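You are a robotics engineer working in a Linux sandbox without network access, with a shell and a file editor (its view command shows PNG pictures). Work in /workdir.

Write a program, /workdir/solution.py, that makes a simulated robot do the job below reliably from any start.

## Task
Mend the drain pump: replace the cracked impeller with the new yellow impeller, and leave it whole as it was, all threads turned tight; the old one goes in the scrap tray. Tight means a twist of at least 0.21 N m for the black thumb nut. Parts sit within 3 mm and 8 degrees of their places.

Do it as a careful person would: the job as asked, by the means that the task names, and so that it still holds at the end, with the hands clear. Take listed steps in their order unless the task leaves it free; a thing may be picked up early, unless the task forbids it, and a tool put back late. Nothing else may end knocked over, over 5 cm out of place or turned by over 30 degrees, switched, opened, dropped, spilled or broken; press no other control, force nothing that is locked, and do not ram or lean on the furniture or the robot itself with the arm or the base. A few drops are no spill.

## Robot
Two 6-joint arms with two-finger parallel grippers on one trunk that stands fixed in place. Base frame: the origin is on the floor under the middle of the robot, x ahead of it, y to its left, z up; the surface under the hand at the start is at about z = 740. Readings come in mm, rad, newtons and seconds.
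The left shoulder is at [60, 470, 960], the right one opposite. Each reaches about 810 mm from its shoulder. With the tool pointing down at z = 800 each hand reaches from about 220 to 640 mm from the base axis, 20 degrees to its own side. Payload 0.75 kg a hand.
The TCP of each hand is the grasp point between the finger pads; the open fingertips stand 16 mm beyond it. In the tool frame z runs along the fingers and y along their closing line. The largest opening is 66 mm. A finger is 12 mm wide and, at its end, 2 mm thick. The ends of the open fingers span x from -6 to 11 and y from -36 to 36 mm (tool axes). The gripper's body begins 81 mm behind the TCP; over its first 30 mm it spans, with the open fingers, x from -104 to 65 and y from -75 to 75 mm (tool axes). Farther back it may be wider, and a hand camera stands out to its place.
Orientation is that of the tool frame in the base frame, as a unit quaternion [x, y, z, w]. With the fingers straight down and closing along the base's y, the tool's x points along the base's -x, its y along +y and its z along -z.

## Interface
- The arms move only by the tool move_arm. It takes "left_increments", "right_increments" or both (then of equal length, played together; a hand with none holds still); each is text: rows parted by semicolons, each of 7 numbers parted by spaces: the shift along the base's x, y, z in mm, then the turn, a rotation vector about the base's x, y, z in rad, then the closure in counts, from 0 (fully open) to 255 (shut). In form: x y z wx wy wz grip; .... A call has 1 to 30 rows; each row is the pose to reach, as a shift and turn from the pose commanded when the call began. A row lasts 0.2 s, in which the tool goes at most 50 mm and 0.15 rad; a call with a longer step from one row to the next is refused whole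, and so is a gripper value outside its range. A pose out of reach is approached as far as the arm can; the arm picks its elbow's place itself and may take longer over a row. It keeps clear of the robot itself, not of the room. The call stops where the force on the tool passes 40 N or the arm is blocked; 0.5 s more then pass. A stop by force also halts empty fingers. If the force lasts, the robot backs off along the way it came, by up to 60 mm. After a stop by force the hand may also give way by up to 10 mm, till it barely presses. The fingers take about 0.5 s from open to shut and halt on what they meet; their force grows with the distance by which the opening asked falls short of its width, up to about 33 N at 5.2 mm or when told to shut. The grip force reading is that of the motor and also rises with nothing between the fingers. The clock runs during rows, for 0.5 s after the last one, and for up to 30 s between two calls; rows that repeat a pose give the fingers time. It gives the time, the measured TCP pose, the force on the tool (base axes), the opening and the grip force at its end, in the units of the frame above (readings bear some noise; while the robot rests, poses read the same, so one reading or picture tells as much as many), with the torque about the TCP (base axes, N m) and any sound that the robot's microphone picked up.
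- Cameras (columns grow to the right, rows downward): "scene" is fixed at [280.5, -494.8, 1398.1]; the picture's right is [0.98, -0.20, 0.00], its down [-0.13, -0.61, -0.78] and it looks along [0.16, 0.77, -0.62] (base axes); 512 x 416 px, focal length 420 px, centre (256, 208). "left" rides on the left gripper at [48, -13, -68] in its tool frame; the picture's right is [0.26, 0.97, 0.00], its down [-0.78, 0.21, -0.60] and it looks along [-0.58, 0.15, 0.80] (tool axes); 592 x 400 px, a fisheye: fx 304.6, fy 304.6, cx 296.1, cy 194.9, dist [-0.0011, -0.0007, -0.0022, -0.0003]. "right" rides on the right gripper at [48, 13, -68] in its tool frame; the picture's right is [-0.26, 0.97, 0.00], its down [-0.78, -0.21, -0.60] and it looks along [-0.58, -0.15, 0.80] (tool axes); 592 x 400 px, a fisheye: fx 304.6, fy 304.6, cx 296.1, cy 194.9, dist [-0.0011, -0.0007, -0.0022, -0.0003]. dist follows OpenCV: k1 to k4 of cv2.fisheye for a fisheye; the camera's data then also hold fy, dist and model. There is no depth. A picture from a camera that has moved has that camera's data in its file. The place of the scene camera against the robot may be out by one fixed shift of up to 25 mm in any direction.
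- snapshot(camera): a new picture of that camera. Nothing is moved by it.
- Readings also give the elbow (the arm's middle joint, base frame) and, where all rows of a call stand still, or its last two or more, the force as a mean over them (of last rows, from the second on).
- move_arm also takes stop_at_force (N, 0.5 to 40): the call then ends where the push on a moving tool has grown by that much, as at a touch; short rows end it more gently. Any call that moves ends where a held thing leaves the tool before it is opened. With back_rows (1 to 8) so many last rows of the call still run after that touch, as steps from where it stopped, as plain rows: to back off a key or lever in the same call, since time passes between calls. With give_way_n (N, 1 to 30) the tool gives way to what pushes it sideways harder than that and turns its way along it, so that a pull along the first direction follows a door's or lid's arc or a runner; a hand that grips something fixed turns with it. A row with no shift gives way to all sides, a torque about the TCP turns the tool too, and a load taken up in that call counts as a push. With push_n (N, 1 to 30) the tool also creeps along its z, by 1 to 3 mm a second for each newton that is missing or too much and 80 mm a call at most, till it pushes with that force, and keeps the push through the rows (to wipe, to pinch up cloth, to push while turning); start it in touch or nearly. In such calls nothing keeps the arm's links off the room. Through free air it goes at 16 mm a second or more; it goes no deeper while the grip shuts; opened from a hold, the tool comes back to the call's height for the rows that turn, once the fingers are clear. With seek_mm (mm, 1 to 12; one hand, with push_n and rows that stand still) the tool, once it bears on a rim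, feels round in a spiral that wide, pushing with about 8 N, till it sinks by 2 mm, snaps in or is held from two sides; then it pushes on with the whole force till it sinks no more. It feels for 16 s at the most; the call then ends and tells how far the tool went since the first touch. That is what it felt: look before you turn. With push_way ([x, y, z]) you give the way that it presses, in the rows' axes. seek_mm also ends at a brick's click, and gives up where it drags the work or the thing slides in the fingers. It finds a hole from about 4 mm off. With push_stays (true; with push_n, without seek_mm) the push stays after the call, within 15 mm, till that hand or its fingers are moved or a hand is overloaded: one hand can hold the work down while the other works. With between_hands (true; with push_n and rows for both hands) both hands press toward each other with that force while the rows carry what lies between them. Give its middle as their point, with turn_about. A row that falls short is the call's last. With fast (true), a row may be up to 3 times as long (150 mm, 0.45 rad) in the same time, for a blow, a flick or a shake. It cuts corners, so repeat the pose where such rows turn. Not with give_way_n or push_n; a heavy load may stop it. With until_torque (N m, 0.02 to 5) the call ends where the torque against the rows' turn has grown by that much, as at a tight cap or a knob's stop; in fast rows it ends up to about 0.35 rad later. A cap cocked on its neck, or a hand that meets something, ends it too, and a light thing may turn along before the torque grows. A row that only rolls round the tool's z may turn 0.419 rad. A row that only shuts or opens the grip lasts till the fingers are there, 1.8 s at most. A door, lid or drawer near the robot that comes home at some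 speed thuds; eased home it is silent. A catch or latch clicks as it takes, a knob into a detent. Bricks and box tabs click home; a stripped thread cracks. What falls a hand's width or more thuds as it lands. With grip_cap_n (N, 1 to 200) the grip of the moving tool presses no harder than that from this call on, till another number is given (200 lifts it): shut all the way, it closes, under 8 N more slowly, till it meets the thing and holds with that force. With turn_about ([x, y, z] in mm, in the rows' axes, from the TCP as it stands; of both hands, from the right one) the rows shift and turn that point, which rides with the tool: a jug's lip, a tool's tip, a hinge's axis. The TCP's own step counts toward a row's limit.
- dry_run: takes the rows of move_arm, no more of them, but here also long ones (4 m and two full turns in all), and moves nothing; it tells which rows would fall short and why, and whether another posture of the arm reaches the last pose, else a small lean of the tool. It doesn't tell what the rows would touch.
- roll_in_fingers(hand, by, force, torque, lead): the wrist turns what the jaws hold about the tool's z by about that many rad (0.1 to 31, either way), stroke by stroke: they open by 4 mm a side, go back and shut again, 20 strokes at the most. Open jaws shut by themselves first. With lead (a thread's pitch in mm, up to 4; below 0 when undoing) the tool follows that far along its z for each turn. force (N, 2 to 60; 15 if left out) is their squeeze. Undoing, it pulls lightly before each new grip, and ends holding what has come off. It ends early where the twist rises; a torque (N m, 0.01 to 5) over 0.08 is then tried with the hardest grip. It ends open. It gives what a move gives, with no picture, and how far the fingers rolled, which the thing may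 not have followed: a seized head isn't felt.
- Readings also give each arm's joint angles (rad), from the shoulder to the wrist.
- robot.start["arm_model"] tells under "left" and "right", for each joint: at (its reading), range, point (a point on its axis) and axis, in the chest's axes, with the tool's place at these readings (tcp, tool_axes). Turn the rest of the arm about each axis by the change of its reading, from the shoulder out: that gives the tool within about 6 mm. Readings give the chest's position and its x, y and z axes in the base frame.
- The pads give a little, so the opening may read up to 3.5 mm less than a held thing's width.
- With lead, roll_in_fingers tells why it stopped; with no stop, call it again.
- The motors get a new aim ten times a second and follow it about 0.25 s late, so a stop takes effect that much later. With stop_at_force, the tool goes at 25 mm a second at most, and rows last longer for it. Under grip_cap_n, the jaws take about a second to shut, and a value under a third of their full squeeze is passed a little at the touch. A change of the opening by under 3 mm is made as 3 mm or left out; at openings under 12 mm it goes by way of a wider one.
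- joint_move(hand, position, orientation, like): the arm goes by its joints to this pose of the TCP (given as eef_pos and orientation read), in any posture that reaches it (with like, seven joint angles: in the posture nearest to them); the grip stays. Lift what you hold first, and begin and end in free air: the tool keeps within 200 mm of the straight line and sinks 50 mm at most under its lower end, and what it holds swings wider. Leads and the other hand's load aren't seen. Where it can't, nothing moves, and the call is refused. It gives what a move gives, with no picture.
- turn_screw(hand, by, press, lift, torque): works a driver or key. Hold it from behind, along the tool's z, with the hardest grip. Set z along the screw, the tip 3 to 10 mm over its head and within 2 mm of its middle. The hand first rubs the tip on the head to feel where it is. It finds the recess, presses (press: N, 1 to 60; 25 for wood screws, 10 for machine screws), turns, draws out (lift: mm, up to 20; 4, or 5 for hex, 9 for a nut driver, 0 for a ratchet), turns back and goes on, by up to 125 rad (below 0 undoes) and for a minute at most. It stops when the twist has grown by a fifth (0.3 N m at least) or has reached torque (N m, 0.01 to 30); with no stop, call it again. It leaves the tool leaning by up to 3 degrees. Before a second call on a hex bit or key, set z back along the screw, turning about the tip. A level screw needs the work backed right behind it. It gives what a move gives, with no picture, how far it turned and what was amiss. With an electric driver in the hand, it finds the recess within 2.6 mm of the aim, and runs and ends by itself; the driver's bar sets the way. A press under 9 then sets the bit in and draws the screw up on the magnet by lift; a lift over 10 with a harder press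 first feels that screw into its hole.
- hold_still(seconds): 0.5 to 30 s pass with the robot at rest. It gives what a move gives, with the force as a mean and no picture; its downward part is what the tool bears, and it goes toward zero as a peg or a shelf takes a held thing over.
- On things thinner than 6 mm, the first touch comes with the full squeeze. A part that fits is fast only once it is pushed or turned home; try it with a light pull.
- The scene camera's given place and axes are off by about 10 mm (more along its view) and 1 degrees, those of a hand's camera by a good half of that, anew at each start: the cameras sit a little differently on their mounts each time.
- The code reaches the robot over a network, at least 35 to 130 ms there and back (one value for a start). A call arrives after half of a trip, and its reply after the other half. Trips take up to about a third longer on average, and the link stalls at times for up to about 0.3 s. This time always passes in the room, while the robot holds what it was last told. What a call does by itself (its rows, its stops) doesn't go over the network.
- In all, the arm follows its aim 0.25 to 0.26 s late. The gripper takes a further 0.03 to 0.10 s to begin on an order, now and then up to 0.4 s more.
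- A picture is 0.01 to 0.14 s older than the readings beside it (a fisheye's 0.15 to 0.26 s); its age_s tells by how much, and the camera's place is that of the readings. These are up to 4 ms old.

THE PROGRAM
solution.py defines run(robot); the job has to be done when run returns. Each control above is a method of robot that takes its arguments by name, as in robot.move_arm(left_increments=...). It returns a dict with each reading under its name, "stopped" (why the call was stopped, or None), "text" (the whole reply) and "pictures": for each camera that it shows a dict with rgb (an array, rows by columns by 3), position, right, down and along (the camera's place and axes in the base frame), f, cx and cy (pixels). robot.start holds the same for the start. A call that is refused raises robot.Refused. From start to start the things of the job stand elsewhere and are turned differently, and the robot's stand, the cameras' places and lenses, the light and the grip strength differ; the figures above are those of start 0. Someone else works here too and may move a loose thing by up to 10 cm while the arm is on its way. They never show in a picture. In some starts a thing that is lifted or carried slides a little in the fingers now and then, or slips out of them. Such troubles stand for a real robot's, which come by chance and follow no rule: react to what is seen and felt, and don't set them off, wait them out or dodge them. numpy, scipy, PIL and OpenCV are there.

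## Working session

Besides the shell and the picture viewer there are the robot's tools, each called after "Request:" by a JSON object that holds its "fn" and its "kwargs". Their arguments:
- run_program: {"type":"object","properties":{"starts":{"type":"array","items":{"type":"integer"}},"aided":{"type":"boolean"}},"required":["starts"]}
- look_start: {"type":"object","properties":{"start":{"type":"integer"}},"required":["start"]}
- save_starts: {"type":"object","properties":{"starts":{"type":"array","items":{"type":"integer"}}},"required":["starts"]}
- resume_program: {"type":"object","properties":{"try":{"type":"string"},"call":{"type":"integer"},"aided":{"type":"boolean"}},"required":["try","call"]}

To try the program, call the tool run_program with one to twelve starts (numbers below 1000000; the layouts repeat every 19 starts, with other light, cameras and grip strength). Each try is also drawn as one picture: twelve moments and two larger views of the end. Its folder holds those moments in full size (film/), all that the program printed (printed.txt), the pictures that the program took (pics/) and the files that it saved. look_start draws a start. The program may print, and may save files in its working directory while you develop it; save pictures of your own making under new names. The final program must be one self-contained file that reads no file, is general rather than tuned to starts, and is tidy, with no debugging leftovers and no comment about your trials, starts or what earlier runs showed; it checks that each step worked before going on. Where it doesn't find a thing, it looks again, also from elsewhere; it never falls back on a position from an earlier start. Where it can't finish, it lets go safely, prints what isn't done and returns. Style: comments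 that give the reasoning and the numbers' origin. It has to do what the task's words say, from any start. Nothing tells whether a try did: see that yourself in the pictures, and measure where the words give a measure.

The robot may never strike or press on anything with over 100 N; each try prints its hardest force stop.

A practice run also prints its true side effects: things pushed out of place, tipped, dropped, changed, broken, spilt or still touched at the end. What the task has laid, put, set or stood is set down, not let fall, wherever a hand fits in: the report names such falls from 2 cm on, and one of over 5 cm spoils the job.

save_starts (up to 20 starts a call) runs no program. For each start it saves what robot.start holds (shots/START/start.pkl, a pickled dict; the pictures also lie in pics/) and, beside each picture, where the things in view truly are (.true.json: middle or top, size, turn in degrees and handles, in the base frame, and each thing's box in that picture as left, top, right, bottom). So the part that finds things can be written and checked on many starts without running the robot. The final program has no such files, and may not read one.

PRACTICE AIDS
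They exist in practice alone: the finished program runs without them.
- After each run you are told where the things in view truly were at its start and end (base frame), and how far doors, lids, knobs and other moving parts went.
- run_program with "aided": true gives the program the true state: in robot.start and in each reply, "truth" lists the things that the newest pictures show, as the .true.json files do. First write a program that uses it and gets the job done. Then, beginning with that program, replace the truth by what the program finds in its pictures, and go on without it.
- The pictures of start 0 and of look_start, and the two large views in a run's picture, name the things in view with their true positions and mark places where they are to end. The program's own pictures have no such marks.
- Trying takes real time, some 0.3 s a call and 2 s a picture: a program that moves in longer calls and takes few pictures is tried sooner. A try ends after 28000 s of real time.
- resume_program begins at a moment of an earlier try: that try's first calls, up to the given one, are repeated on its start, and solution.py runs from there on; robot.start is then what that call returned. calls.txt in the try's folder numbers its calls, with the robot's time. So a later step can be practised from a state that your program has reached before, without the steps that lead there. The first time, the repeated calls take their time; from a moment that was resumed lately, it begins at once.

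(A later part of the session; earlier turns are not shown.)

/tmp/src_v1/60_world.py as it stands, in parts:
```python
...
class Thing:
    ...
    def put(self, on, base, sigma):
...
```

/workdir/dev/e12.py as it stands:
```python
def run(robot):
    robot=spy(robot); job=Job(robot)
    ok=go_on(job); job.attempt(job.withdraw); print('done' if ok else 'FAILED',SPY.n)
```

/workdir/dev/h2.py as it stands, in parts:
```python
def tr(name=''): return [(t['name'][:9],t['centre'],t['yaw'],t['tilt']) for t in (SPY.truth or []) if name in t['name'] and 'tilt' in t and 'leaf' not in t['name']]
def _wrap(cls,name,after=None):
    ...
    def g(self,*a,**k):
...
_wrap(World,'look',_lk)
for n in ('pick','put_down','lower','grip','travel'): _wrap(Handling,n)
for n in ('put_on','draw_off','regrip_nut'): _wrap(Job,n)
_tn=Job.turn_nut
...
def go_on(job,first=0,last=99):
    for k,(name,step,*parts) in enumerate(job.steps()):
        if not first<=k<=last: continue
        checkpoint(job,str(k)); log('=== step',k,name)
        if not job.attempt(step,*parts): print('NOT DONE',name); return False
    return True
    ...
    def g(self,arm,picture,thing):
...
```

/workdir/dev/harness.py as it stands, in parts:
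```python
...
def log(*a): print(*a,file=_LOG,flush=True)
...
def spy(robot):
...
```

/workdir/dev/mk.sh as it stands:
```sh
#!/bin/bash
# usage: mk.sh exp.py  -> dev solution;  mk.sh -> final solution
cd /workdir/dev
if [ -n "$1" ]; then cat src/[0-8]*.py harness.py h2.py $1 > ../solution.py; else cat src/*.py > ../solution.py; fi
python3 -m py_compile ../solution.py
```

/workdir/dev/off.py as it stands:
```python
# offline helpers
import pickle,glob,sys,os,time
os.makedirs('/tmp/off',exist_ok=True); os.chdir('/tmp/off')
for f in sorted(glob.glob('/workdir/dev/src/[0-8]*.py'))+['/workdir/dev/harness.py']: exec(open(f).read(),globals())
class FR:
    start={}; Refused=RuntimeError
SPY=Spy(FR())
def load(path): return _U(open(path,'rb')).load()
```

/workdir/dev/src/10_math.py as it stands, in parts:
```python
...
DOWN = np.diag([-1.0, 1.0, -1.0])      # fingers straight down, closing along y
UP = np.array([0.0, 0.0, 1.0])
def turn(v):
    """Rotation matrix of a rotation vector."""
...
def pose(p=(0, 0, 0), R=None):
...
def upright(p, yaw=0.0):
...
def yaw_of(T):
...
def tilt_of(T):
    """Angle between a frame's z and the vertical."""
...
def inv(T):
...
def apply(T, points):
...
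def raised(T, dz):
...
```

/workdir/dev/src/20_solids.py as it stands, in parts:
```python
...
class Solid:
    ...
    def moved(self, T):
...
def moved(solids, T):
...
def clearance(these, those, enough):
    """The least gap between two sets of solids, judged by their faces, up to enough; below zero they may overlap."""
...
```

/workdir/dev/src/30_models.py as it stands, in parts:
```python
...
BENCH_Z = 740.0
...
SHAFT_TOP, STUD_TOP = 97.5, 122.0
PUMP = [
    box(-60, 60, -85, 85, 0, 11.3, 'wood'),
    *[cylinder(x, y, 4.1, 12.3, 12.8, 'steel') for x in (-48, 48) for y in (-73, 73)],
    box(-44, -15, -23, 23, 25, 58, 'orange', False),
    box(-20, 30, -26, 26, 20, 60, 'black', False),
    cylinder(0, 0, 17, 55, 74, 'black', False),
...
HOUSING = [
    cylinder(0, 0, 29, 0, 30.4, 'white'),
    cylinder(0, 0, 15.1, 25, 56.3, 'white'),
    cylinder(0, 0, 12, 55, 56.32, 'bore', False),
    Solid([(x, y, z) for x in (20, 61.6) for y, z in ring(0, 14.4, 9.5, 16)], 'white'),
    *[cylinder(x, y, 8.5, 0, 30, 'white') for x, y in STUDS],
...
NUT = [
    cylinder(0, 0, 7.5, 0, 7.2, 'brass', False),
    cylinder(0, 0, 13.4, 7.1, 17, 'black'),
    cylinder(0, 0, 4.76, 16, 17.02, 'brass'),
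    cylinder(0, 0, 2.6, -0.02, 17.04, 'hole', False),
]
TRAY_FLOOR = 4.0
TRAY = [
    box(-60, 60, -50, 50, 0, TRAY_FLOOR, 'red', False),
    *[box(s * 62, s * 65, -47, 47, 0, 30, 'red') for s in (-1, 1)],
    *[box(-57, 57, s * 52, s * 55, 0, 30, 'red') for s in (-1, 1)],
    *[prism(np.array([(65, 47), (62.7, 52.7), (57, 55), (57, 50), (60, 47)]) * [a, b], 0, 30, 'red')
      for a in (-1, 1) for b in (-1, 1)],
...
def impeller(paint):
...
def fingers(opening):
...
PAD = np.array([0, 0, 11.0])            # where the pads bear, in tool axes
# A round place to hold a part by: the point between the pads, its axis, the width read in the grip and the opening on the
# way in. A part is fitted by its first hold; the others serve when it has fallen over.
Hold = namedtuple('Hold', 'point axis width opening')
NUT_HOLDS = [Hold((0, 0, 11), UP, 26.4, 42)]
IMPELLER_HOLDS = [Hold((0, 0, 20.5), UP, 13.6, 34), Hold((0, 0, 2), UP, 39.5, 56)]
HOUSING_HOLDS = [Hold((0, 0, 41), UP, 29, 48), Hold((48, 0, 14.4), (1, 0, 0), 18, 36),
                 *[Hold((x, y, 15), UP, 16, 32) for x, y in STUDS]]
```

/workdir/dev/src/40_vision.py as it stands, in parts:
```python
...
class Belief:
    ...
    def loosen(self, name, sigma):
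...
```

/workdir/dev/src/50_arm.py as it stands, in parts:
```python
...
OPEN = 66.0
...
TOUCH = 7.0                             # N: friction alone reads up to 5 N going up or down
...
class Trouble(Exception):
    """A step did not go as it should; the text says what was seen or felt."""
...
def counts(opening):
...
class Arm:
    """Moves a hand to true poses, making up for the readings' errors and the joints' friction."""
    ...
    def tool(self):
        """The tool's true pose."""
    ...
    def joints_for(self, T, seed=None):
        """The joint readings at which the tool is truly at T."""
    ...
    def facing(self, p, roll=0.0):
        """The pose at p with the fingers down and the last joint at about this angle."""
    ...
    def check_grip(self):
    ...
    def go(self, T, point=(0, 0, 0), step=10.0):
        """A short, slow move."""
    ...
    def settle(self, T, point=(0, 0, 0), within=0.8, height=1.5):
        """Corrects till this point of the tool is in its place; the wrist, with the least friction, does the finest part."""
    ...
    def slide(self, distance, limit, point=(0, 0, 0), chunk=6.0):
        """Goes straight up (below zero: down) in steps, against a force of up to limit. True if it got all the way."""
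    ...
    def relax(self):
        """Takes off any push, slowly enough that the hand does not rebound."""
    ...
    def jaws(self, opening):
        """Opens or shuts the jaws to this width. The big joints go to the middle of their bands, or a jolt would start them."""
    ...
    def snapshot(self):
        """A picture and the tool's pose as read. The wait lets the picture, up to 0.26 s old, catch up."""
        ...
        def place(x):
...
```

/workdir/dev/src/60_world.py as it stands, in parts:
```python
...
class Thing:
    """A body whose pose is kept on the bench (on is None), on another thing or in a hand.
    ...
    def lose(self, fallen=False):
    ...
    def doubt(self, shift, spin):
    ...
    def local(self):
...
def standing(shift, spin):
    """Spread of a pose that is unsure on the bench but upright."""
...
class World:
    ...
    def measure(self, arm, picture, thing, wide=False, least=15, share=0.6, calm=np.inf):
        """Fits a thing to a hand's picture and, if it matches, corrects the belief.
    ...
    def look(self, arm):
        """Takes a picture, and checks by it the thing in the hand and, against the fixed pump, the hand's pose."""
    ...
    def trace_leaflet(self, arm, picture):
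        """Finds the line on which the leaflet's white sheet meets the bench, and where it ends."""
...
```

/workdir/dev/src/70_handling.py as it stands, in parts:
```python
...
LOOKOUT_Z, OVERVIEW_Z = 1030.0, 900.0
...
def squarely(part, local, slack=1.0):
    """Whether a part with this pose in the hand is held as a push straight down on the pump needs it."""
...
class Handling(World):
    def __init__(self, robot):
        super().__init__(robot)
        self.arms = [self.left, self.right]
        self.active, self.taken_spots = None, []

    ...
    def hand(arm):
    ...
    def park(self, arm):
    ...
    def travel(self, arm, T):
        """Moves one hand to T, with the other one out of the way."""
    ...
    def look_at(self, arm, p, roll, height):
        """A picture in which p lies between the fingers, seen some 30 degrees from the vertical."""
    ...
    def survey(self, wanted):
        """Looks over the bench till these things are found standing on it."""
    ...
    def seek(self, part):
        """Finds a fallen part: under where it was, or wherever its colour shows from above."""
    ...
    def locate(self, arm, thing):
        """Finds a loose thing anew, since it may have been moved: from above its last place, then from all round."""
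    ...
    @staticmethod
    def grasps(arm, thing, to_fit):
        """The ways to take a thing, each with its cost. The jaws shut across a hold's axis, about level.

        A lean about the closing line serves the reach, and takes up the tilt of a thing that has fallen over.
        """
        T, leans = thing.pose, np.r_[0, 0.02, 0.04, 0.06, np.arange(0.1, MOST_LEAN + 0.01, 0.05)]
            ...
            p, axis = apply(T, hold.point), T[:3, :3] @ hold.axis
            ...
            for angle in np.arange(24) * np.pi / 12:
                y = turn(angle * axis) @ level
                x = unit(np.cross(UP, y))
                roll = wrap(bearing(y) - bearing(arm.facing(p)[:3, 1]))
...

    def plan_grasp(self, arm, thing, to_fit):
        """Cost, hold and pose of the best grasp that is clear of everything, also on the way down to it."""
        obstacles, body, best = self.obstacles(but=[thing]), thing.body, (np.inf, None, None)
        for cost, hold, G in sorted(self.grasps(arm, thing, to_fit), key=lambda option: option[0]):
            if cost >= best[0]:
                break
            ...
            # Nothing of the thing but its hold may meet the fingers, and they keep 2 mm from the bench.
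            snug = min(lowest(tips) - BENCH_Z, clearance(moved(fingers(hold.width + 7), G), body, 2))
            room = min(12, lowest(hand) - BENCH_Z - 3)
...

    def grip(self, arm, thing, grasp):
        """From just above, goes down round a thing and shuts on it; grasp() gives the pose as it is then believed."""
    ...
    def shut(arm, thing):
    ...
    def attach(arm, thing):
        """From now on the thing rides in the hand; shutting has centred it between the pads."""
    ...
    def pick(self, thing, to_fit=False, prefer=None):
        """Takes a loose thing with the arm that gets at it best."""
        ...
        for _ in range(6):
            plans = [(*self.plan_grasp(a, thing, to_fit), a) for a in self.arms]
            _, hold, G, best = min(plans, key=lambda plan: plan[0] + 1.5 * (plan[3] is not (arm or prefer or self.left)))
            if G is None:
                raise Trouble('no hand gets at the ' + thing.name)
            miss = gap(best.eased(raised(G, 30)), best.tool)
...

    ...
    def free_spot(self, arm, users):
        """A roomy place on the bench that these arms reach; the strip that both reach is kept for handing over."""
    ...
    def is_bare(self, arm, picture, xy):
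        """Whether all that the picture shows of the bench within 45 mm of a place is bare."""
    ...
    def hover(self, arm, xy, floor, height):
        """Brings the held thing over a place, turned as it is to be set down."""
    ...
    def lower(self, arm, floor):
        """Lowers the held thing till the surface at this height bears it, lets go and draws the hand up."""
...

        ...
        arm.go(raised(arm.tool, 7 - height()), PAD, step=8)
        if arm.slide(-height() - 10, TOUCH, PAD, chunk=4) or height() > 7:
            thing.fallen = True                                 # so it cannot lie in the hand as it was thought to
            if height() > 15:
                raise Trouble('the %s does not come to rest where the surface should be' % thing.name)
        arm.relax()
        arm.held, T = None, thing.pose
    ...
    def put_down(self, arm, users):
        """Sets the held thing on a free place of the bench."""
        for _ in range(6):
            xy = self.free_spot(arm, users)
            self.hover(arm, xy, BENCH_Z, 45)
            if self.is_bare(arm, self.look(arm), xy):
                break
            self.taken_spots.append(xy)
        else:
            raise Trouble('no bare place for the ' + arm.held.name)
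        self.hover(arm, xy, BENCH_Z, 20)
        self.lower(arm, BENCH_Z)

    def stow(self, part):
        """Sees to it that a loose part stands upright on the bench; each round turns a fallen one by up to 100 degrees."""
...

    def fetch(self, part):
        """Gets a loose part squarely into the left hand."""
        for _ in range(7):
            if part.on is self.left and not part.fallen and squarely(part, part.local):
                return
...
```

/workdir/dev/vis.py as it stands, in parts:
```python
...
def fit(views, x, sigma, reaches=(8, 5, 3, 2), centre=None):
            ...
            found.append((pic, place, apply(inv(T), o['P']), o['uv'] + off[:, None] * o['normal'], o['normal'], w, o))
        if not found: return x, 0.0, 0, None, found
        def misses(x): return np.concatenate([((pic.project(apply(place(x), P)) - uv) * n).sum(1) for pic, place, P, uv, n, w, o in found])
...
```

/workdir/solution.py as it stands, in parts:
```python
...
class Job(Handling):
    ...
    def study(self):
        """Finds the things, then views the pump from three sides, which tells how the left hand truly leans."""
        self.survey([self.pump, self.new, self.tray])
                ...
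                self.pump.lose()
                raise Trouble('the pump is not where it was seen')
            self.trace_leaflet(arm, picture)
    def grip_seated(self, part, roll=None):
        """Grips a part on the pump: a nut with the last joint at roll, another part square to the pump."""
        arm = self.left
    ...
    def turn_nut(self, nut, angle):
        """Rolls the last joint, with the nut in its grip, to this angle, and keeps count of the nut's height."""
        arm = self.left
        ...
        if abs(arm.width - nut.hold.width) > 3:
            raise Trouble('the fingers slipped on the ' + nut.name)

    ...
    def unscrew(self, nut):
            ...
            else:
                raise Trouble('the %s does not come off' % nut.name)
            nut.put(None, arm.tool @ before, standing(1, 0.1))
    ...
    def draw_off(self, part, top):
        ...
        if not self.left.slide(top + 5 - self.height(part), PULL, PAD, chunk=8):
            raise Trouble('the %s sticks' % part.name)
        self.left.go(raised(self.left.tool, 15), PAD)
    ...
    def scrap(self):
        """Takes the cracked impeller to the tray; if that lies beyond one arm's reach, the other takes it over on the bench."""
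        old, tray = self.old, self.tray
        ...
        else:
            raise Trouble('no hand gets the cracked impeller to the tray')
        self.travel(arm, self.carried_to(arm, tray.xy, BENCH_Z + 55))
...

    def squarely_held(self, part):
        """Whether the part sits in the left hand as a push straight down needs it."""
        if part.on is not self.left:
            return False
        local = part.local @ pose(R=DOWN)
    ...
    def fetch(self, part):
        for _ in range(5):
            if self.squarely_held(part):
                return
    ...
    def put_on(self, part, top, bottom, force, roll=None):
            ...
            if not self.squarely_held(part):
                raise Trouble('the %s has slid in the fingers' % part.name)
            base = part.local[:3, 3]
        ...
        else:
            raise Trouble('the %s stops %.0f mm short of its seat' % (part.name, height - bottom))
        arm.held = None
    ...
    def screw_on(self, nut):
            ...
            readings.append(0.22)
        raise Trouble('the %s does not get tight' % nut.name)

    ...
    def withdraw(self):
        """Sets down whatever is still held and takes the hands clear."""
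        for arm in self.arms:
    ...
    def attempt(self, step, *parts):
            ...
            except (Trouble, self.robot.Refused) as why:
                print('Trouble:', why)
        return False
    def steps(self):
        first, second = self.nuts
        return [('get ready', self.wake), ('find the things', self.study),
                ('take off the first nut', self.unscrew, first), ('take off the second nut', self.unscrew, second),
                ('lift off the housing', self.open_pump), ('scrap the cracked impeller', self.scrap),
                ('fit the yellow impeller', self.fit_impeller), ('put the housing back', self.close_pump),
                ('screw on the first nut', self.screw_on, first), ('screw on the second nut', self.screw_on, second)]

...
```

```bash
cd /workdir/dev; cat > ed.py <<'EOF'
path=None
def edit(p):
    global s,path
    if path: open(path,'w').write(s)
    path=p and '/workdir/dev/src/'+[f for f in sorted(__import__('os').listdir('/workdir/dev/src')) if f.startswith(p)][0]
    if p: s=open(path).read()
def rep(a,b,new,incl=False):
    global s
    i=s.index(a); j=(s.index(b,i)+(len(b) if incl else 0)) if b else len(s); s=s[:i]+new+s[j:]
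def sub(a,b):
    global s
    assert a in s,a; s=s.replace(a,b)
import atexit; atexit.register(lambda: edit(None))
EOF
python3 - <<'EOF'
exec(open('ed.py').read())
edit('70')
sub('''        if arm.slide(-height() - 10, TOUCH, PAD, chunk=4) or height() > 7:
            thing.fallen = True                                 # so it cannot lie in the hand as it was thought to
            if height() > 15:
                raise Trouble('the %s does not come to rest where the surface should be' % thing.name)
''','''        if arm.slide(-height() - 10, TOUCH, PAD, chunk=4):
            thing.fallen = True                                 # it has given way in the fingers
        elif height() > (15 if thing.fallen else 7):
            raise Trouble('the %s comes down on something' % thing.name)
''')
sub('''            xy = self.free_spot(arm, users)
            self.hover(arm, xy, BENCH_Z, 45)
            if self.is_bare(arm, self.look(arm), xy):
                break
            self.taken_spots.append(xy)
''','''            xy = self.free_spot(arm, users)
            self.hover(arm, xy, BENCH_Z, 45)
            self.doubtful_spots.append(xy)
            if self.is_bare(arm, self.look(arm), xy):
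                break
''')
sub('''        self.lower(arm, BENCH_Z)
''','''        self.lower(arm, BENCH_Z)
        self.doubtful_spots.pop()
''')
sub('taken_spots','doubtful_spots')
EOF
cat > src/80_job.py <<'EOF'
# ----------------------------------------------------------------------------- the job

STROKE = 2.85                           # the last joint turns from minus this to plus this; its range is 3.05
LEAD = 2 * STROKE / (2 * np.pi)         # mm that a nut travels in a stroke: the thread's pitch is 1 mm
THREAD = 6.0                            # mm of thread over a nut's seat; above that the stud is plain
TWIST = 0.33                            # N m: half as much again as asked, and below the 0.5 at which the pads slip
PUSH, PULL = 32.0, 36.0                 # N as read: 25 for a push fit and the joints' friction, short of the stop at 40
HOME = 2.2                              # mm over its seat up to which a part counts as home; the job allows 3


class Job(Handling):
    def __init__(self, robot):
        super().__init__(robot)
        self.seats = {part: part.local for part in (self.housing, self.old, *self.nuts)}
        self.seats[self.new] = self.seats[self.old]

    def over_seat(self, part):
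        return inv(self.pump.pose @ self.seats[part]) @ part.pose

    def height(self, part):
        return self.over_seat(part)[2, 3]

    def top(self, part):
        """The height over its seat at which a part leaves its shaft or studs."""
        return (SHAFT_TOP if part in (self.old, self.new) else STUD_TOP) - self.seats[part][2, 3]

    def threaded(self, part):
        """Whether a part is on its shaft or studs."""
        T = self.over_seat(part)
        return np.linalg.norm(T[:2, 3]) < 4 and tilt_of(T) < 0.25 and T[2, 3] < self.top(part) - 2

    def seat_at(self, part, height):
        self.seat(part, raised(self.seats[part], max(0, height)))

    def study(self):
        """Finds the things, then views the pump from three sides, which tells how the left hand truly leans."""
        if not self.survey([self.pump, self.new, self.tray]):
            raise Trouble('not found: ' + ', '.join(t.name for t in (self.pump, self.new, self.tray) if not t.known))
        arm = self.left
        for shift, roll in (((-70, -30, 210), 0.7), ((-30, 60, 190), -0.5), ((-50, 0, 180), 0.2)):
            self.travel(arm, arm.facing(self.pump.pose[:3, 3] + shift, roll))
            picture = arm.snapshot()
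            if not self.measure(arm, picture, self.pump, least=40):
                self.pump.lose()
                raise Trouble('the pump is not where it was seen')
            self.trace_leaflet(arm, picture)

    def gauge(self, part):
        """How high a part on the pump sits, as a slanting view shows it."""
        arm, seat = self.left, self.pump.pose @ self.seats[part]
        for roll in (0.7, -0.7):
            picture = self.look_at(arm, apply(seat, part.middle), roll, 85)
            self.belief.loosen(part.name, [0.1, 0.1, 3, 0.002, 0.002, 0.02])
            if self.measure(arm, picture, part, share=0.7, calm=5):
                self.seat_at(part, self.height(part))
                return self.height(part)
        part.lose(fallen=True)
        raise Trouble('the %s is not to be seen on its seat' % part.name)

    def grip_seated(self, part, roll=None):
        """Grips a part on the pump: a nut with the last joint at roll, another part square to the pump."""
        arm = self.left

        def grasp():
            p = apply(part.pose, part.hold.point)
            return (pose(p, self.pump.pose[:3, :3] @ DOWN) if roll is None else arm.facing(p, roll)) @ pose(-PAD)

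        self.travel(arm, raised(grasp(), 35))
        arm.jaws(part.hold.opening)
        self.look(arm)
        self.grip(arm, part, grasp)

    def let_go(self, part):
        self.left.jaws(part.hold.opening)
        self.left.go(raised(self.left.tool, 35), PAD, step=12)

    def turn_nut(self, nut, angle):
        """Rolls the last joint, with the nut in its grip, to this angle, and keeps count of the nut's height."""
        arm = self.left
        before, lift = arm.q[5], (angle - arm.q[5]) / (2 * np.pi)
        arm.roll(angle, lift)
        self.seat_at(nut, min(THREAD, self.height(nut) + (arm.q[5] - before) / (2 * np.pi)))
        if abs(arm.width - nut.hold.width) > 3:
            raise Trouble('the fingers slipped on the ' + nut.name)

    def regrip_nut(self, nut, angle):
        arm = self.left
        arm.jaws(nut.hold.opening - 3)
        arm.roll(angle)
        grasp = arm.facing(apply(nut.pose, nut.hold.point), angle) @ pose(-PAD)
        miss = apply(grasp, PAD) - apply(arm.tool, PAD)
        if np.linalg.norm(miss[:2]) > 2 or abs(miss[2]) > 2:
            arm.settle(grasp, PAD, within=1.0)
        self.shut(arm, nut)

    def unscrew(self, nut):
        """Turns a nut off its thread; it is then in the hand."""
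        arm = self.left
        self.grip_seated(nut, -STROKE)
        for _ in range(14):
            self.turn_nut(nut, STROKE)
            # Once the thread should have run out, a light pull tells whether it has.
            if self.height(nut) > THREAD - 0.01:
                before = inv(arm.tool) @ nut.pose
                if arm.slide(4, 12, PAD):
                    nut.put(None, arm.tool @ before, standing(1, 0.1))
                    return
                arm.relax()
            self.regrip_nut(nut, -STROKE)
        raise Trouble('the %s does not come off' % nut.name)

    def take_off(self, part):
        """Frees a part that is on the pump and draws it straight up, clear of its studs or its shaft."""
        if not part.seated:
            return
        if part in self.nuts:
            self.unscrew(part)
        else:
            self.grip_seated(part)
        self.attach(self.left, part)
        if not self.left.slide(self.top(part) + 5 - self.height(part), PULL, PAD, chunk=8):
            raise Trouble('the %s sticks' % part.name)
        self.left.go(raised(self.left.tool, 15), PAD)

    def remove(self, part):
        self.take_off(part)
        self.stow(part)

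    def scrap(self):
        """Takes the cracked impeller to the tray; if that lies beyond one arm's reach, the other takes it over on the bench."""
        old, tray = self.old, self.tray
        self.take_off(old)
        for _ in range(5):
            xy = tray.xy
            if old.on not in self.arms:
                if old.known and tray.known and (np.abs(apply(inv(tray.pose), old.place)) < [55, 45, 30]).all():
                    return
                self.pick(old, prefer=min(self.arms, key=lambda arm: np.linalg.norm(arm.chain.shoulder[:2] - xy)))
            arm = old.on
            reach = {a: np.linalg.norm(a.chain.shoulder[:2] - xy) for a in self.arms}
            if reach[arm] > max(635, min(reach.values())):
                self.put_down(arm, self.arms)
                continue
            self.locate(arm, tray)
            if np.linalg.norm(tray.xy - xy) < 30:
                self.hover(arm, tray.xy, BENCH_Z + TRAY_FLOOR, 50)
                tray.doubt(3, 0.03)
                if self.measure(arm, self.look(arm), tray, least=30, calm=5):
                    self.hover(arm, tray.xy, BENCH_Z + TRAY_FLOOR, 30)
                    self.lower(arm, BENCH_Z + TRAY_FLOOR)
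                    return
        raise Trouble('no hand gets the cracked impeller to the tray')

    def put_on(self, part, bottom, force, roll=None):
        """Sets a part over its shaft or studs and pushes it down to this height over its seat; the fingers stay on it."""
        arm, top = self.left, self.top(part)
        if part.seated:
            self.grip_seated(part, roll)
            self.attach(arm, part)
        else:
            self.fetch(part)
        if part.period:
            # Of the turns in which it looks the same, the one nearest to the hand's usual turn.
            spin = -part.period * np.round(yaw_of(part.local @ pose(R=DOWN)) / -part.period)
        else:
            seat = self.pump.pose @ self.seats[part]
            spin = yaw_of(inv(seat) @ arm.facing(seat[:3, 3], roll) @ part.local)

        def over(height):
            return self.pump.pose @ self.seats[part] @ upright(height * UP, spin) @ inv(part.local)

        if not self.threaded(part):
            self.travel(arm, over(top + 28))
            self.look(arm)
            arm.go(over(top + 7), part.local[:3, 3], step=7)
            self.look(arm)
        for _ in range(6):
            if not self.squarely_held(part):
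                raise Trouble('the %s has slid in the fingers' % part.name)
            base = part.local[:3, 3]
            if self.height(part) > top - 3:
                arm.settle(over(top + 4), base, within=0.6, height=1.5)
            if arm.slide(min(-2, top - 4 - self.height(part)), force, base, chunk=3):
                arm.slide(bottom - 6 - self.height(part), force, base, chunk=7)
            self.look(arm)
            height = self.height(part)
            arm.relax()
            if height < bottom + 2.5:
                arm.held = None
                self.seat_at(part, bottom)
                return
            if height > top - 3:                                # it stands on the tip
                arm.go(raised(arm.tool, 5), base)
        raise Trouble('the %s stops %.0f mm short of its seat' % (part.name, height - bottom))

    def fit(self, part, force):
        if not part.seated or self.height(part) > HOME:
            self.put_on(part, 0, force)
            self.let_go(part)
            if self.gauge(part) > HOME:
                raise Trouble('the %s is not quite home' % part.name)
        self.seat_at(part, 0)

    def tighten(self, nut):
        """Turns the gripped nut in small steps till it is tight. The twist grows by about 1 N m a rad on the seat."""
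        arm, readings = self.left, []
        for _ in range(8):
            while arm.aim[5] > 0.2 - STROKE:
                friction = max(0.1, np.median([r for r in readings if r < 0.22] or [0.14]))
                twist = readings[-1] - friction if readings else 0.1
                if twist > TWIST:
                    arm.roll(arm.q[5])
                    return
                self.turn_nut(nut, arm.aim[5] - (0.18 if twist < 0.06 else 0.05))
                readings.append(arm.torque[2])
            self.regrip_nut(nut, STROKE)
            readings.append(0.22)
        raise Trouble('the %s does not get tight' % nut.name)

    def screw_on(self, nut):
        if nut.seated:
            self.grip_seated(nut, STROKE)
        else:
            self.put_on(nut, THREAD, 12, STROKE)
        while self.height(nut) > LEAD + 0.3:
            self.turn_nut(nut, -STROKE)
            self.regrip_nut(nut, STROKE)
        self.tighten(nut)
        self.let_go(nut)
        if self.gauge(nut) > HOME and self.gauge(nut) > HOME:
            self.remove(nut)
            raise Trouble('the %s went tight before it was down' % nut.name)
        self.seat_at(nut, 0)

    def release(self):
        """After trouble: a part that is still on its shaft or studs is left there; the hand is drawn up."""
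        arm = self.active
        if arm is None:
            return
        arm.relax()
        part = arm.held
        if part and self.threaded(part):
            arm.slide(-self.height(part), TOUCH, PAD)
            arm.relax()
            arm.held = None
            self.seat_at(part, self.height(part))
        if not arm.held and arm.grip == counts(0):
            arm.jaws(min(OPEN, arm.width + 18))
        arm.go(raised(arm.tool, np.clip(OVERVIEW_Z + 30 - arm.tool[2, 3], 0, 35)), PAD)

    def take_stock(self, part):
        """After trouble: finds what has fallen, which may be on its shaft or studs, and how high the part in hand sits."""
        for lost in self.seats:
            if lost.fallen and not lost.known and lost is part:
                self.seek(lost)
                if self.threaded(lost):
                    self.seat_at(lost, self.height(lost))
        if part.seated:
            self.gauge(part)

    def withdraw(self):
        """Sets down whatever is still held and takes the hands clear."""
        for arm in self.arms:
            if arm.held:
                self.put_down(arm, [arm])
        if self.active:
            self.park(self.active)

    def attempt(self, part, step):
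        """Runs a step with a part, up to ten times; each step goes on from whatever state the things are in."""
        for count in range(10):
            try:
                if count:
                    self.release()
                if count and part:
                    self.take_stock(part)
                step()
                return True
            except (Trouble, self.robot.Refused) as why:
                print('Trouble:', why)
        return False

    def steps(self):
        (first, second), housing, old, new = self.nuts, self.housing, self.old, self.new
        return [('get ready', None, self.wake),
                ('find the things', None, self.study),
                ('take off the first nut', first, lambda: self.remove(first)),
                ('take off the second nut', second, lambda: self.remove(second)),
                ('lift off the housing', housing, lambda: self.remove(housing)),
                ('scrap the cracked impeller', old, self.scrap),
                ('fit the yellow impeller', new, lambda: self.fit(new, PUSH)),
                ('put the housing back', housing, lambda: self.fit(housing, 16)),
                ('screw on the first nut', first, lambda: self.screw_on(first)),
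                ('screw on the second nut', second, lambda: self.screw_on(second))]


EOF
cat > src/90_run.py <<'EOF'
def run(robot):
    job = Job(robot)
    steps = job.steps()
    while steps and job.attempt(*steps[0][1:]):
        steps.pop(0)
    if steps:
        job.attempt(None, job.release)
    if not job.attempt(None, job.withdraw):
        steps.append(('take the hands clear',))
    print('Not done: ' + '; '.join(step[0] for step in steps) if steps else 'The pump is mended.')
EOF
python3 - <<'EOF'
exec(open('ed.py').read())
edit('80')
rep('''        """After trouble: finds what has fallen''','''        if part.seated:
            self.gauge''','''        """After trouble: finds a part that has fallen, maybe on to its shaft or studs, and sees how high it sits there."""
        if part.fallen and not part.known:
            self.seek(part)
            if self.threaded(part):
                self.seat_at(part, self.height(part))
''')
edit('70')
sub('''    def fetch(self, part):''','''    def squarely_held(self, part):
        return part.on is self.left and not part.fallen and squarely(part, part.local)

    def fetch(self, part):''')
sub("if part.on is self.left and not part.fallen and squarely(part, part.local):","if self.squarely_held(part):")
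EOF
python3 - <<'EOF'
p='/workdir/dev/h2.py'; s=open(p).read()
s=s.replace("for n in ('pick','put_down','lower','grip','travel'): _wrap(Handling,n)","for n in ('pick','put_down','lower','grip','travel','stow','seek'): _wrap(Handling,n)\n_wrap(Handling,'inspect',lambda w,t,g:(g.round(),t.known and (t.place.round(),round(np.degrees(tilt_of(t.pose)))),tr(t.name.split()[-1])))\n_wrap(Job,'gauge',lambda w,t:round(w.height(t),1))")
s=s.replace("('put_on','draw_off','regrip_nut')","('put_on','take_off','regrip_nut')")
s=s.replace("for k,(name,step,*parts) in","for k,(name,part,step) in").replace("job.attempt(step,*parts)","job.attempt(part,step)")
s+='''
_pg=Handling.plan_grasp
def _g(self,arm,thing,to_fit):
    t0=time.time(); c,h,G=_pg(self,arm,thing,to_fit)
    if G is not None: log('> plan',arm.side,'cost %.1f'%c,'hold',[x is h for x in thing.holds].index(True),'lean %.0f'%np.degrees(tilt_of(G@pose(R=DOWN))),'inhand %.0f'%np.degrees(tilt_of(inv(G)@thing.pose@pose(R=DOWN))),arm.joints_for(G).round(1),'%.1fs'%(time.time()-t0))
    return c,h,G
Handling.plan_grasp=_g
'''
open(p,'w').write(s)
EOF
sed -i 's/job.attempt(job.withdraw)/job.attempt(None,job.withdraw)/' e12.py
cat > t9.py <<'EOF'
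exec(open('/workdir/dev/off.py').read())
job,arm,pic,thing,truth=load('/workdir/runs/031_start29/finds/0238_yellow_impeller.pkl')
for t in job.things:
    h={'n':NUT_HOLDS,'h':HOUSING_HOLDS,'i':IMPELLER_HOLDS}.get(t.name.split()[-1][0],[None]); t.holds=h; t.hold=h[0]; t.fallen=False
t0=time.time(); c,h,G=job.plan_grasp(arm,thing,True); print(c,h,time.time()-t0); print(G,arm.joints_for(G))
EOF
python3 t9.py; ./mk.sh e12.py
```

```text
Traceback (most recent call last):
  File "/workdir/dev/t9.py", line 2, in <module>
    job,arm,pic,thing,truth=load('/workdir/runs/031_start29/finds/0238_yellow_impeller.pkl')
                            ~~~~^^^^^^^^^^^^^^^^^^^^^^^^^^^^^^^^^^^^^^^^^^^^^^^^^^^^^^^^^^^^
  File "<string>", line 8, in load
TypeError: Hold.__new__() missing 1 required positional argument: 'opening'
```

```bash
cd /workdir/dev; cat >> off.py <<'EOF'
def load_old(path):
    global Hold
    keep=Hold; Hold=namedtuple('Hold','a b c')
    try: D=load(path)
    finally: Hold=keep
    job=D[0]; job.beside=np.zeros((0,2)); job.doubtful_spots=[]
    for t in job.things:
        k=t.name.split()[-1]; solids={'nut':NUT,'housing':HOUSING,'tray':TRAY,'pump':PUMP}.get(k) or impeller('yellow' if 'yellow' in t.name else 'brown')
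        n=Thing(t.name,solids,t.belief,t.paint,t.period,{'nut':NUT_HOLDS,'housing':HOUSING_HOLDS,'impeller':IMPELLER_HOLDS}.get(k,[None]))
        for a in ('solids','holds','hold','fallen','points','middle','size'): setattr(t,a,getattr(n,a))
        if t.last_place is not None: t.last_place=np.r_[t.last_place,BENCH_Z+50]
    return D
EOF
cat > t9.py <<'EOF'
exec(open('/workdir/dev/off.py').read())
job,arm,pic,thing,truth=load_old('/workdir/runs/031_start29/finds/0238_yellow_impeller.pkl')
t0=time.time(); c,h,G=job.plan_grasp(arm,thing,True); print(c,h,time.time()-t0)
if G is not None: print(G,arm.joints_for(G))
# reach map round the pump
job.leaflet=moved(job.leaflet,pose([0,0,0]))
for y in range(320,60,-20):
    row=''
    for x in range(610,700,12):
        thing.put(None,upright([x,y,BENCH_Z],0.3),standing(1,.1)); c,h,G=job.plan_grasp(arm,thing,True); row+=' %4.1f'%c if G is not None else '   - '
    print(y,row,flush=True)
EOF
time python3 t9.py
```

```text
10.217420061431042 Hold(point=(0, 0, 20.5), axis=array([0., 0., 1.]), width=13.6, opening=34) 0.6531167030334473
[[  0.44  -0.86   0.27 654.46]
 [ -0.73  -0.51  -0.45 166.71]
 [  0.52  -0.    -0.85 769.9 ]
 [  0.     0.     0.     1.  ]] [0.38 1.14 0.73 0.44 0.87 2.3 ]
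320   0.5  0.2  0.3  2.8  3.5  4.0  4.3  5.2
300   2.4  0.2  2.6  3.1  3.6  4.3  4.9  5.5
280   3.5  0.9  2.8  3.6  4.0  4.3  5.0  5.8
260   3.5  3.1  4.0  5.0  4.3  5.0  5.5  5.8
240   3.9  4.6  4.9  5.5  6.7  5.2  5.8  6.1
220   6.7  5.0  4.3  7.6  7.4  5.7  6.3  6.4
200   7.1  6.4  4.6  8.1  8.7  6.8  7.4  6.7
180  10.2  7.8  6.3  8.6  9.2  8.4  7.4  7.6
160   8.4  7.7  8.0  8.9 10.2 10.3  7.9  8.0
140  10.6   -    -    -  10.9 11.2  8.7 11.8
120   9.3   -    -    -  10.7   -  12.7 13.4
100  10.0 10.9   -  11.2 10.9   -    -    - 
80   8.5  9.2 10.9 10.0 11.9 12.9   -    - 
real	0m36.983s
user	0m36.934s
sys	0m0.048s
```

```bash
cd /workdir/dev; python3 - <<'EOF'
exec(open('ed.py').read())
edit('70')
sub("def grasps(arm, thing, to_fit):","def grasps(arm, thing, to_fit, skew):")
sub("""has fallen over.
        \"\"\"""","""has fallen over.
        Jaws that shut askew by some angle tip the thing by as much, so they are the last resort.
        \"\"\"""")
sub("""                y = turn(angle * axis) @ level
""","""                y = turn(angle * axis) @ level * np.cos(skew) + axis * np.sin(skew)
""")
sub("def plan_grasp(self, arm, thing, to_fit):","def plan_grasp(self, arm, thing, to_fit, skews):")
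sub("""        for cost, hold, G in sorted(self.grasps(arm, thing, to_fit), key=lambda option: option[0]):
""","""        options = [option for skew in skews for option in self.grasps(arm, thing, to_fit, skew)]
        for cost, hold, G in sorted(options, key=lambda option: option[0]):
""")
sub("clearance(moved(fingers(hold.width + 7), G), body, 2))","clearance(moved(fingers(hold.width + 9), G), body, 2))")
sub("""            plans = [(*self.plan_grasp(a, thing, to_fit), a) for a in self.arms]
            _, hold, G, best = min(plans, key=lambda plan: plan[0] + 1.5 * (plan[3] is not (arm or prefer or self.left)))
            if G is None:
""","""            for skews in ((0,), (-0.26, -0.13, 0.13, 0.26)):
                plans = [(*self.plan_grasp(a, thing, to_fit, skews), a) for a in self.arms]
                _, hold, G, best = min(plans, key=lambda plan: plan[0] + 1.5 * (plan[3] is not (arm or prefer or self.left)))
                if G is not None:
                    break
            else:
""")
EOF
sed -i 's/def _g(self,arm,thing,to_fit)/def _g(self,arm,thing,*a)/; s/_pg(self,arm,thing,to_fit)/_pg(self,arm,thing,*a)/' h2.py
cat > t9.py <<'EOF'
exec(open('/workdir/dev/off.py').read())
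job,arm,pic,thing,truth=load_old('/workdir/runs/031_start29/finds/0238_yellow_impeller.pkl')
dy=float(sys.argv[1]); job.pump.base=pose([0,dy,0])@job.pump.base
for y in range(180,20,-20):
    row=''
    for x in range(622,675,12):
        thing.put(None,upright([x,y,BENCH_Z],0.3),standing(1,.1)); c,h,G=job.plan_grasp(arm,thing,True,(0,)); m=' '
        if G is None: c,h,G=job.plan_grasp(arm,thing,True,(-.26,-.13,.13,.26)); m='s'
        row+=' %4.1f'%c+m if G is not None else '   -  '
    print(y,row,flush=True)
EOF
export OMP_NUM_THREADS=1; time (python3 t9.py 0 > /tmp/a.txt & python3 t9.py -50 > /tmp/b.txt; wait); paste /tmp/a.txt /tmp/b.txt
```

```text
180   7.8   6.3   8.6   9.2   8.4 	180   8.2   8.6   8.4   8.7   6.3 
160   7.7   8.0   8.9  10.2  10.3 	160   8.8   9.1   8.9   9.0   9.6 
140  10.1s  9.8s   -   10.9  11.2 	140  10.3  10.2  10.7  10.1  11.2s
120    -     -     -   10.7    -  	120   9.9  12.0s   -     -     -  
100  10.9    -   11.2  10.9    -  	100    -     -     -     -     -  
80   9.2  10.9  10.0  11.9  12.9 	80    -     -     -     -     -  
60   8.9   7.7  11.8    -     -  	60    -     -     -     -     -  
40   7.9  10.3  11.6s   -     -  	40    -     -     -     -     -  
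real	0m37.773s
user	1m8.699s
sys	0m0.112s
```

```bash
cd /workdir/dev; python3 - <<'EOF'
exec(open('ed.py').read())
edit('70')
sub("def grasps(arm, thing, to_fit, skew):","def grasps(arm, thing, to_fit):")
sub("""        Jaws that shut askew by some angle tip the thing by as much, so they are the last resort.
""","")
sub(" @ level * np.cos(skew) + axis * np.sin(skew)"," @ level")
sub("def plan_grasp(self, arm, thing, to_fit, skews):","def plan_grasp(self, arm, thing, to_fit):")
sub("""        options = [option for skew in skews for option in self.grasps(arm, thing, to_fit, skew)]
        for cost, hold, G in sorted(options, key""","""        for cost, hold, G in sorted(self.grasps(arm, thing, to_fit), key""")
sub("fingers(hold.width + 9)","fingers(hold.width + 7)")
rep("            for skews in ((0,)","                raise Trouble('no hand gets at","""            plans = [(*self.plan_grasp(a, thing, to_fit), a) for a in self.arms]
            _, hold, G, best = min(plans, key=lambda plan: plan[0] + 1.5 * (plan[3] is not (arm or prefer or self.left)))
            if G is None:
""")
EOF
cat > slips.py <<'EOF'
# practice only: lets go of what is carried at random moments
RATE,MOST=0.005,3
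_slip=dict(n=0,rng=None)
_pl2=Arm.play
def _p2(self,aims,grip=None):
    rng=_slip['rng']
    if rng is not None and self.held and grip is None and _slip['n']<MOST and rng.random()<RATE*len(aims):
        k=rng.integers(len(aims))+1; _pl2(self,aims[:k]); thing=self.held; _slip['n']+=1
        log('> SLIP',thing.name,thing.place.round())
        self.held=None
        try:
            _pl2(self,[self.aim],counts(min(OPEN,self.width+5))); _pl2(self,[self.aim],255)
        finally: self.held=thing
        self.check_grip()
        if k<len(aims): _pl2(self,aims[k:])
        return
    _pl2(self,aims,grip)
Arm.play=_p2
def seed(robot): _slip['rng']=np.random.default_rng(int(abs(robot.start['left_eef_pos'][0]*10+robot.start['left_force'][0]*1000)))
EOF
cat slips.py > e16.py; cat >> e16.py <<'EOF'
def run(robot):
    robot=spy(robot); job=Job(robot); seed(robot)
    ok=go_on(job)
    if not ok: job.attempt(None,job.release)
    job.attempt(None,job.withdraw); print('done' if ok else 'FAILED',SPY.n)
EOF
./mk.sh e16.py
```

```text
(no output)
```

Request:
{"fn": "run_program", "kwargs": {"starts": [29,6,38,39], "aided": true}}

```text
start 29: the program ran to its end; ended at 818 s after 564 calls; force stops 0; side effects: none; picture: runs/034_start29/film.png
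truly, at the start (base frame, mm): yellow impeller middle [656.0, 159.0, 754.0], turned -164.0 degrees; pump housing middle [556.0, 200.0, 846.0], turned -90.0 degrees; black thumb nut middle [528.0, 254.0, 856.0], turned -90.0 degrees; black thumb nut middle [528.0, 146.0, 856.0], turned -90.0 degrees; drain scrap top [540.0, -131.0, 744.0], turned -105.0 degrees; scrap tray middle [540.0, -131.0, 755.0], turned -105.0 degrees
truly, at the end (base frame, mm): pump housing middle [557.0, 200.0, 846.0], turned -90.0 degrees; black thumb nut middle [528.0, 146.0, 856.0], turned 173.0 degrees; cracked impeller middle [540.0, -130.0, 758.0], turned 170.0 degrees; drain scrap top [540.0, -131.0, 744.0], turned -105.0 degrees; scrap tray middle [540.0, -131.0, 755.0], turned -105.0 degrees
done 564

start 6: the program ran to its end; ended at 465 s after 298 calls; force stops 0; side effects: none; picture: runs/034_start6/film.png
truly, at the start (base frame, mm): yellow impeller middle [405.0, 190.0, 754.0], turned -60.0 degrees; pump housing middle [556.0, 200.0, 846.0], turned -90.0 degrees; black thumb nut middle [528.0, 254.0, 856.0], turned -90.0 degrees; black thumb nut middle [528.0, 146.0, 856.0], turned -90.0 degrees; drain scrap top [594.0, -168.0, 744.0], turned -88.0 degrees; scrap tray middle [594.0, -168.0, 755.0], turned -88.0 degrees
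truly, at the end (base frame, mm): yellow impeller middle [405.0, 190.0, 754.0], turned -60.0 degrees; pump housing middle [415.0, 484.0, 768.0], turned -59.0 degrees; black thumb nut middle [527.0, 374.0, 748.0], turned 39.0 degrees; black thumb nut middle [396.0, 310.0, 748.0], turned 41.0 degrees; cracked impeller middle [440.0, -205.0, 754.0], turned -144.0 degrees; drain scrap top [594.0, -168.0, 744.0], turned -88.0 degrees; scrap tray middle [594.0, -168.0, 755.0], turned -88.0 degrees
Trouble: the pump housing slipped out of the fingers
Trouble: the cracked impeller slipped out of the fingers
Trouble: there is no room to set down the cracked impeller
Trouble: there is no room to set down the cracked impeller
Trouble: there is no room to set down the cracked impeller
Trouble: there is no room to set down the cracked impeller
Trouble: there is no room to set down the cracked impeller
Trouble: there is no room to set down the cracked impeller
Trouble: there is no room to set down the cracked impeller
Trouble: there is no room to set down the cracked impeller
Trouble: there is no room to set down the cracked impeller
NOT DONE scrap the cracked impeller
FAILED 298

start 38: the program ran to its end; ended at 859 s after 564 calls; force stops 0; side effects: none; picture: runs/034_start38/film.png
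truly, at the start (base frame, mm): yellow impeller middle [388.0, 189.0, 754.0], turned 108.0 degrees; pump housing middle [556.0, 250.0, 846.0], turned -90.0 degrees; black thumb nut middle [528.0, 304.0, 856.0], turned -90.0 degrees; black thumb nut middle [528.0, 196.0, 856.0], turned -90.0 degrees; drain scrap top [448.0, -67.0, 744.0], turned -57.0 degrees; scrap tray middle [448.0, -67.0, 755.0], turned -57.0 degrees; pump leaflet middle [726.0, 97.0, 873.0], turned -88.0 degrees
truly, at the end (base frame, mm): pump housing middle [556.0, 250.0, 846.0], turned -90.0 degrees; black thumb nut middle [528.0, 196.0, 856.0], turned 151.0 degrees; cracked impeller middle [450.0, -65.0, 758.0], turned -150.0 degrees; drain scrap top [448.0, -67.0, 744.0], turned -57.0 degrees; scrap tray middle [448.0, -67.0, 755.0], turned -57.0 degrees
Trouble: the second thumb nut slipped out of the fingers
done 564

start 39: the program ran to its end; ended at 471 s after 302 calls; force stops 0; side effects: none; picture: runs/034_start39/film.png
truly, at the start (base frame, mm): yellow impeller middle [352.0, 189.0, 754.0], turned -167.0 degrees; pump housing middle [556.0, 200.0, 846.0], turned -90.0 degrees; black thumb nut middle [528.0, 254.0, 856.0], turned -90.0 degrees; black thumb nut middle [528.0, 146.0, 856.0], turned -90.0 degrees; drain scrap top [470.0, -30.0, 744.0], turned -167.0 degrees; scrap tray middle [470.0, -30.0, 755.0], turned -167.0 degrees
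truly, at the end (base frame, mm): yellow impeller middle [352.0, 189.0, 754.0], turned -167.0 degrees; black thumb nut middle [530.0, 380.0, 748.0], turned 42.0 degrees; black thumb nut middle [382.0, 306.0, 748.0], turned 39.0 degrees; cracked impeller middle [448.0, -204.0, 754.0], turned -140.0 degrees; drain scrap top [470.0, -30.0, 744.0], turned -167.0 degrees
Trouble: the pump housing slipped out of the fingers
Trouble: there is no room to set down the cracked impeller
Trouble: there is no room to set down the cracked impeller
Trouble: there is no room to set down the cracked impeller
Trouble: there is no room to set down the cracked impeller
Trouble: there is no room to set down the cracked impeller
Trouble: there is no room to set down the cracked impeller
Trouble: there is no room to set down the cracked impeller
Trouble: there is no room to set down the cracked impeller
Trouble: there is no room to set down the cracked impeller
Trouble: there is no room to set down the cracked impeller
NOT DONE scrap the cracked impeller
FAILED 302
```

```bash
cd /workdir/dev; cat > sl.sh <<'EOF'
#!/bin/bash
# sl.sh run [pattern]: key lines
grep -E '^(>|!|===|~)' /workdir/runs/$1/log.txt | grep -E "${2:-SLIP|inspect|plan|^!|^~|gauge}" | sed -e "s/array(//g; s/\]), /] /g; s/  */ /g; s/\.0,/,/g; s/\.0\]/]/g; s/\.,/,/g; s/\.\]/]/g; s/\[ /[/g; s/thumb //; s/'//g; s/, /,/g" | uniq | cut -c1-${3:-170}
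EOF
chmod +x sl.sh; for s in 29 6 38 39; do echo == $s; ./sl.sh 034_start$s | head -22; done; grep -E '^(>|!)' /workdir/runs/034_start39/log.txt | grep -B4 -m1 'no room' | cut -c1-250
```

```text
== 29
> plan left cost 0.0 hold 0 lean 0 inhand 0 [1. 0.9 1.1 0. 1.2 0.1] 0.1s
> plan right cost 0.0 hold 0 lean 0 inhand 0 [1. 0.9 1. -0. 1.2 -0.1] 0.1s
> plan left cost 0.0 hold 0 lean 0 inhand 0 [1. 0.9 1.1 0. 1.2 0.1] 0.1s
> plan right cost 0.0 hold 0 lean 0 inhand 0 [1. 0.9 1. -0. 1.2 -0.1] 0.1s
> plan left cost 10.2 hold 0 lean 32 inhand 32 [0.4 1.1 0.7 0.4 0.9 2.3] 0.7s
> plan left cost 10.0 hold 0 lean 32 inhand 32 [0.4 1.1 0.7 0.4 0.9 -0.8] 0.6s
> plan left cost 9.9 hold 0 lean 32 inhand 31 [0.4 1.1 0.7 0.4 0.9 -0.8] 0.6s
> plan left cost 0.1 hold 0 lean 0 inhand 0 [0. 0.9 1.2 0. 1.1 -0.1] 0.1s
> #311 (4) gauge yellow impeller -> 0.2
> plan left cost 0.2 hold 0 lean 0 inhand 0 [0.3 0.3 2.2 0. 0.7 0.6] 0.1s
> #358 (4) gauge pump housing -> 0.3
> plan left cost 0.0 hold 0 lean 0 inhand 0 [0.2 0.7 1.5 0. 0.9 -0.1] 0.1s
> #450 (4) gauge first nut -> 0.0
> plan left cost 0.0 hold 0 lean 0 inhand 0 [0.7 0.6 1.8 0. 0.8 0.1] 0.1s
> plan left cost 0.0 hold 0 lean 0 inhand 0 [0.5 0.5 1.9 0. 0.7 -0.1] 0.1s
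> #563 (4) gauge second nut -> 0.0
== 6
> SLIP second nut [386. 301. 750]
> SLIP pump housing [398. 467. 787]
! #168 277s in put_down left : the pump housing slipped out of the fingers
> #185 (9) inspect pump housing -> True ([400,470,759] ([398,466,759] 0),[(pump hous,[415,484,768],-59,0)])
> SLIP cracked impeller [342. 3. 762]
! #207 338s in lower left 740.0: the cracked impeller slipped out of the fingers
> #224 (9) inspect cracked impeller -> True ([338,4,750] ([337,2,750] 0),[(yellow im,[405,190,754],-60,0),(cracked i,[358,14,754],-127,0)])
> plan left cost 0.0 hold 0 lean 0 inhand 0 [1. 0.9 1.1 -0. 1.1 0.1] 0.1s
> plan right cost 0.1 hold 0 lean 0 inhand 0 [1. 1. 0.9 -0.1 1.2 0.1] 0.1s
> plan left cost 0.0 hold 0 lean 0 inhand 0 [1. 0.9 1.1 -0. 1.1 0.1] 0.1s
> plan right cost 0.0 hold 0 lean 0 inhand 0 [1. 1. 0.9 -0.1 1.3 0.1] 0.1s
== 38
> SLIP second nut [384. 301. 770]
! #134 244s in put_down left : the second nut slipped out of the fingers
> #152 (9) inspect second nut -> True ([386,304,746] ([382,303,750] 0),[(black thu,[525,435,748],40,0),(black thu,[388,303,748],30,0)])
> plan left cost 0.0 hold 0 lean 0 inhand 0 [1.1 0.7 1.4 0. 0.9 0. ] 0.1s
> plan right cost 0.0 hold 0 lean 0 inhand 0 [1.1 0.9 1.1 0.1 1.1 -0.2] 0.1s
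> plan left cost 0.0 hold 0 lean 0 inhand 0 [1.1 0.7 1.4 0. 0.9 0. ] 0.1s
> plan right cost 0.0 hold 0 lean 0 inhand 0 [1.1 0.9 1.1 0.1 1.1 -0.2] 0.1s
> plan left cost 0.2 hold 0 lean 0 inhand 0 [0.7 0.6 1.8 0. 0.8 -0.5] 0.1s
> SLIP yellow impeller [536. 253. 836]
> #320 (5) gauge yellow impeller -> 0.6
> plan left cost 0.2 hold 0 lean 0 inhand 0 [-0. 0.3 2.3 0. 0.6 0.5] 0.1s
> #361 (4) gauge pump housing -> 0.2
> plan left cost 0.0 hold 0 lean 0 inhand 0 [0.1 0.7 1.6 0. 0.8 0.1] 0.1s
> plan left cost 0.0 hold 0 lean 0 inhand 0 [0.1 0.7 1.6 0.1 0.8 0.1] 0.1s
> SLIP first nut [524. 305. 871]
> #453 (4) gauge first nut -> 0.1
> plan left cost 0.0 hold 0 lean 0 inhand 0 [0.5 0.5 2.1 0. 0.6 -0. ] 0.1s
> plan left cost 0.0 hold 0 lean 0 inhand 0 [0.5 0.4 2.1 0. 0.6 -0. ] 0.1s
> #563 (4) gauge second nut -> 0.0
== 39
> SLIP pump housing [401. 464. 908]
! #176 298s in travel left : the pump housing slipped out of the fingers
> #193 (9) inspect pump housing -> True ([380,469,759] ([380,465,759] 0),[(pump hous,[385,477,768],-61,0)])
> plan left cost 0.0 hold 0 lean 0 inhand 0 [1.1 0.8 1.3 -0. 1.1 -0.1] 0.1s
> plan right cost 0.0 hold 0 lean 0 inhand 0 [1.1 0.9 1.1 0. 1.1 0.1] 0.1s
> plan left cost 0.0 hold 0 lean 0 inhand 0 [1.1 0.8 1.3 -0. 1.1 -0. ] 0.1s
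> plan right cost 0.0 hold 0 lean 0 inhand 0 [1.1 0.9 1.1 0. 1.2 0.1] 0.1s
```

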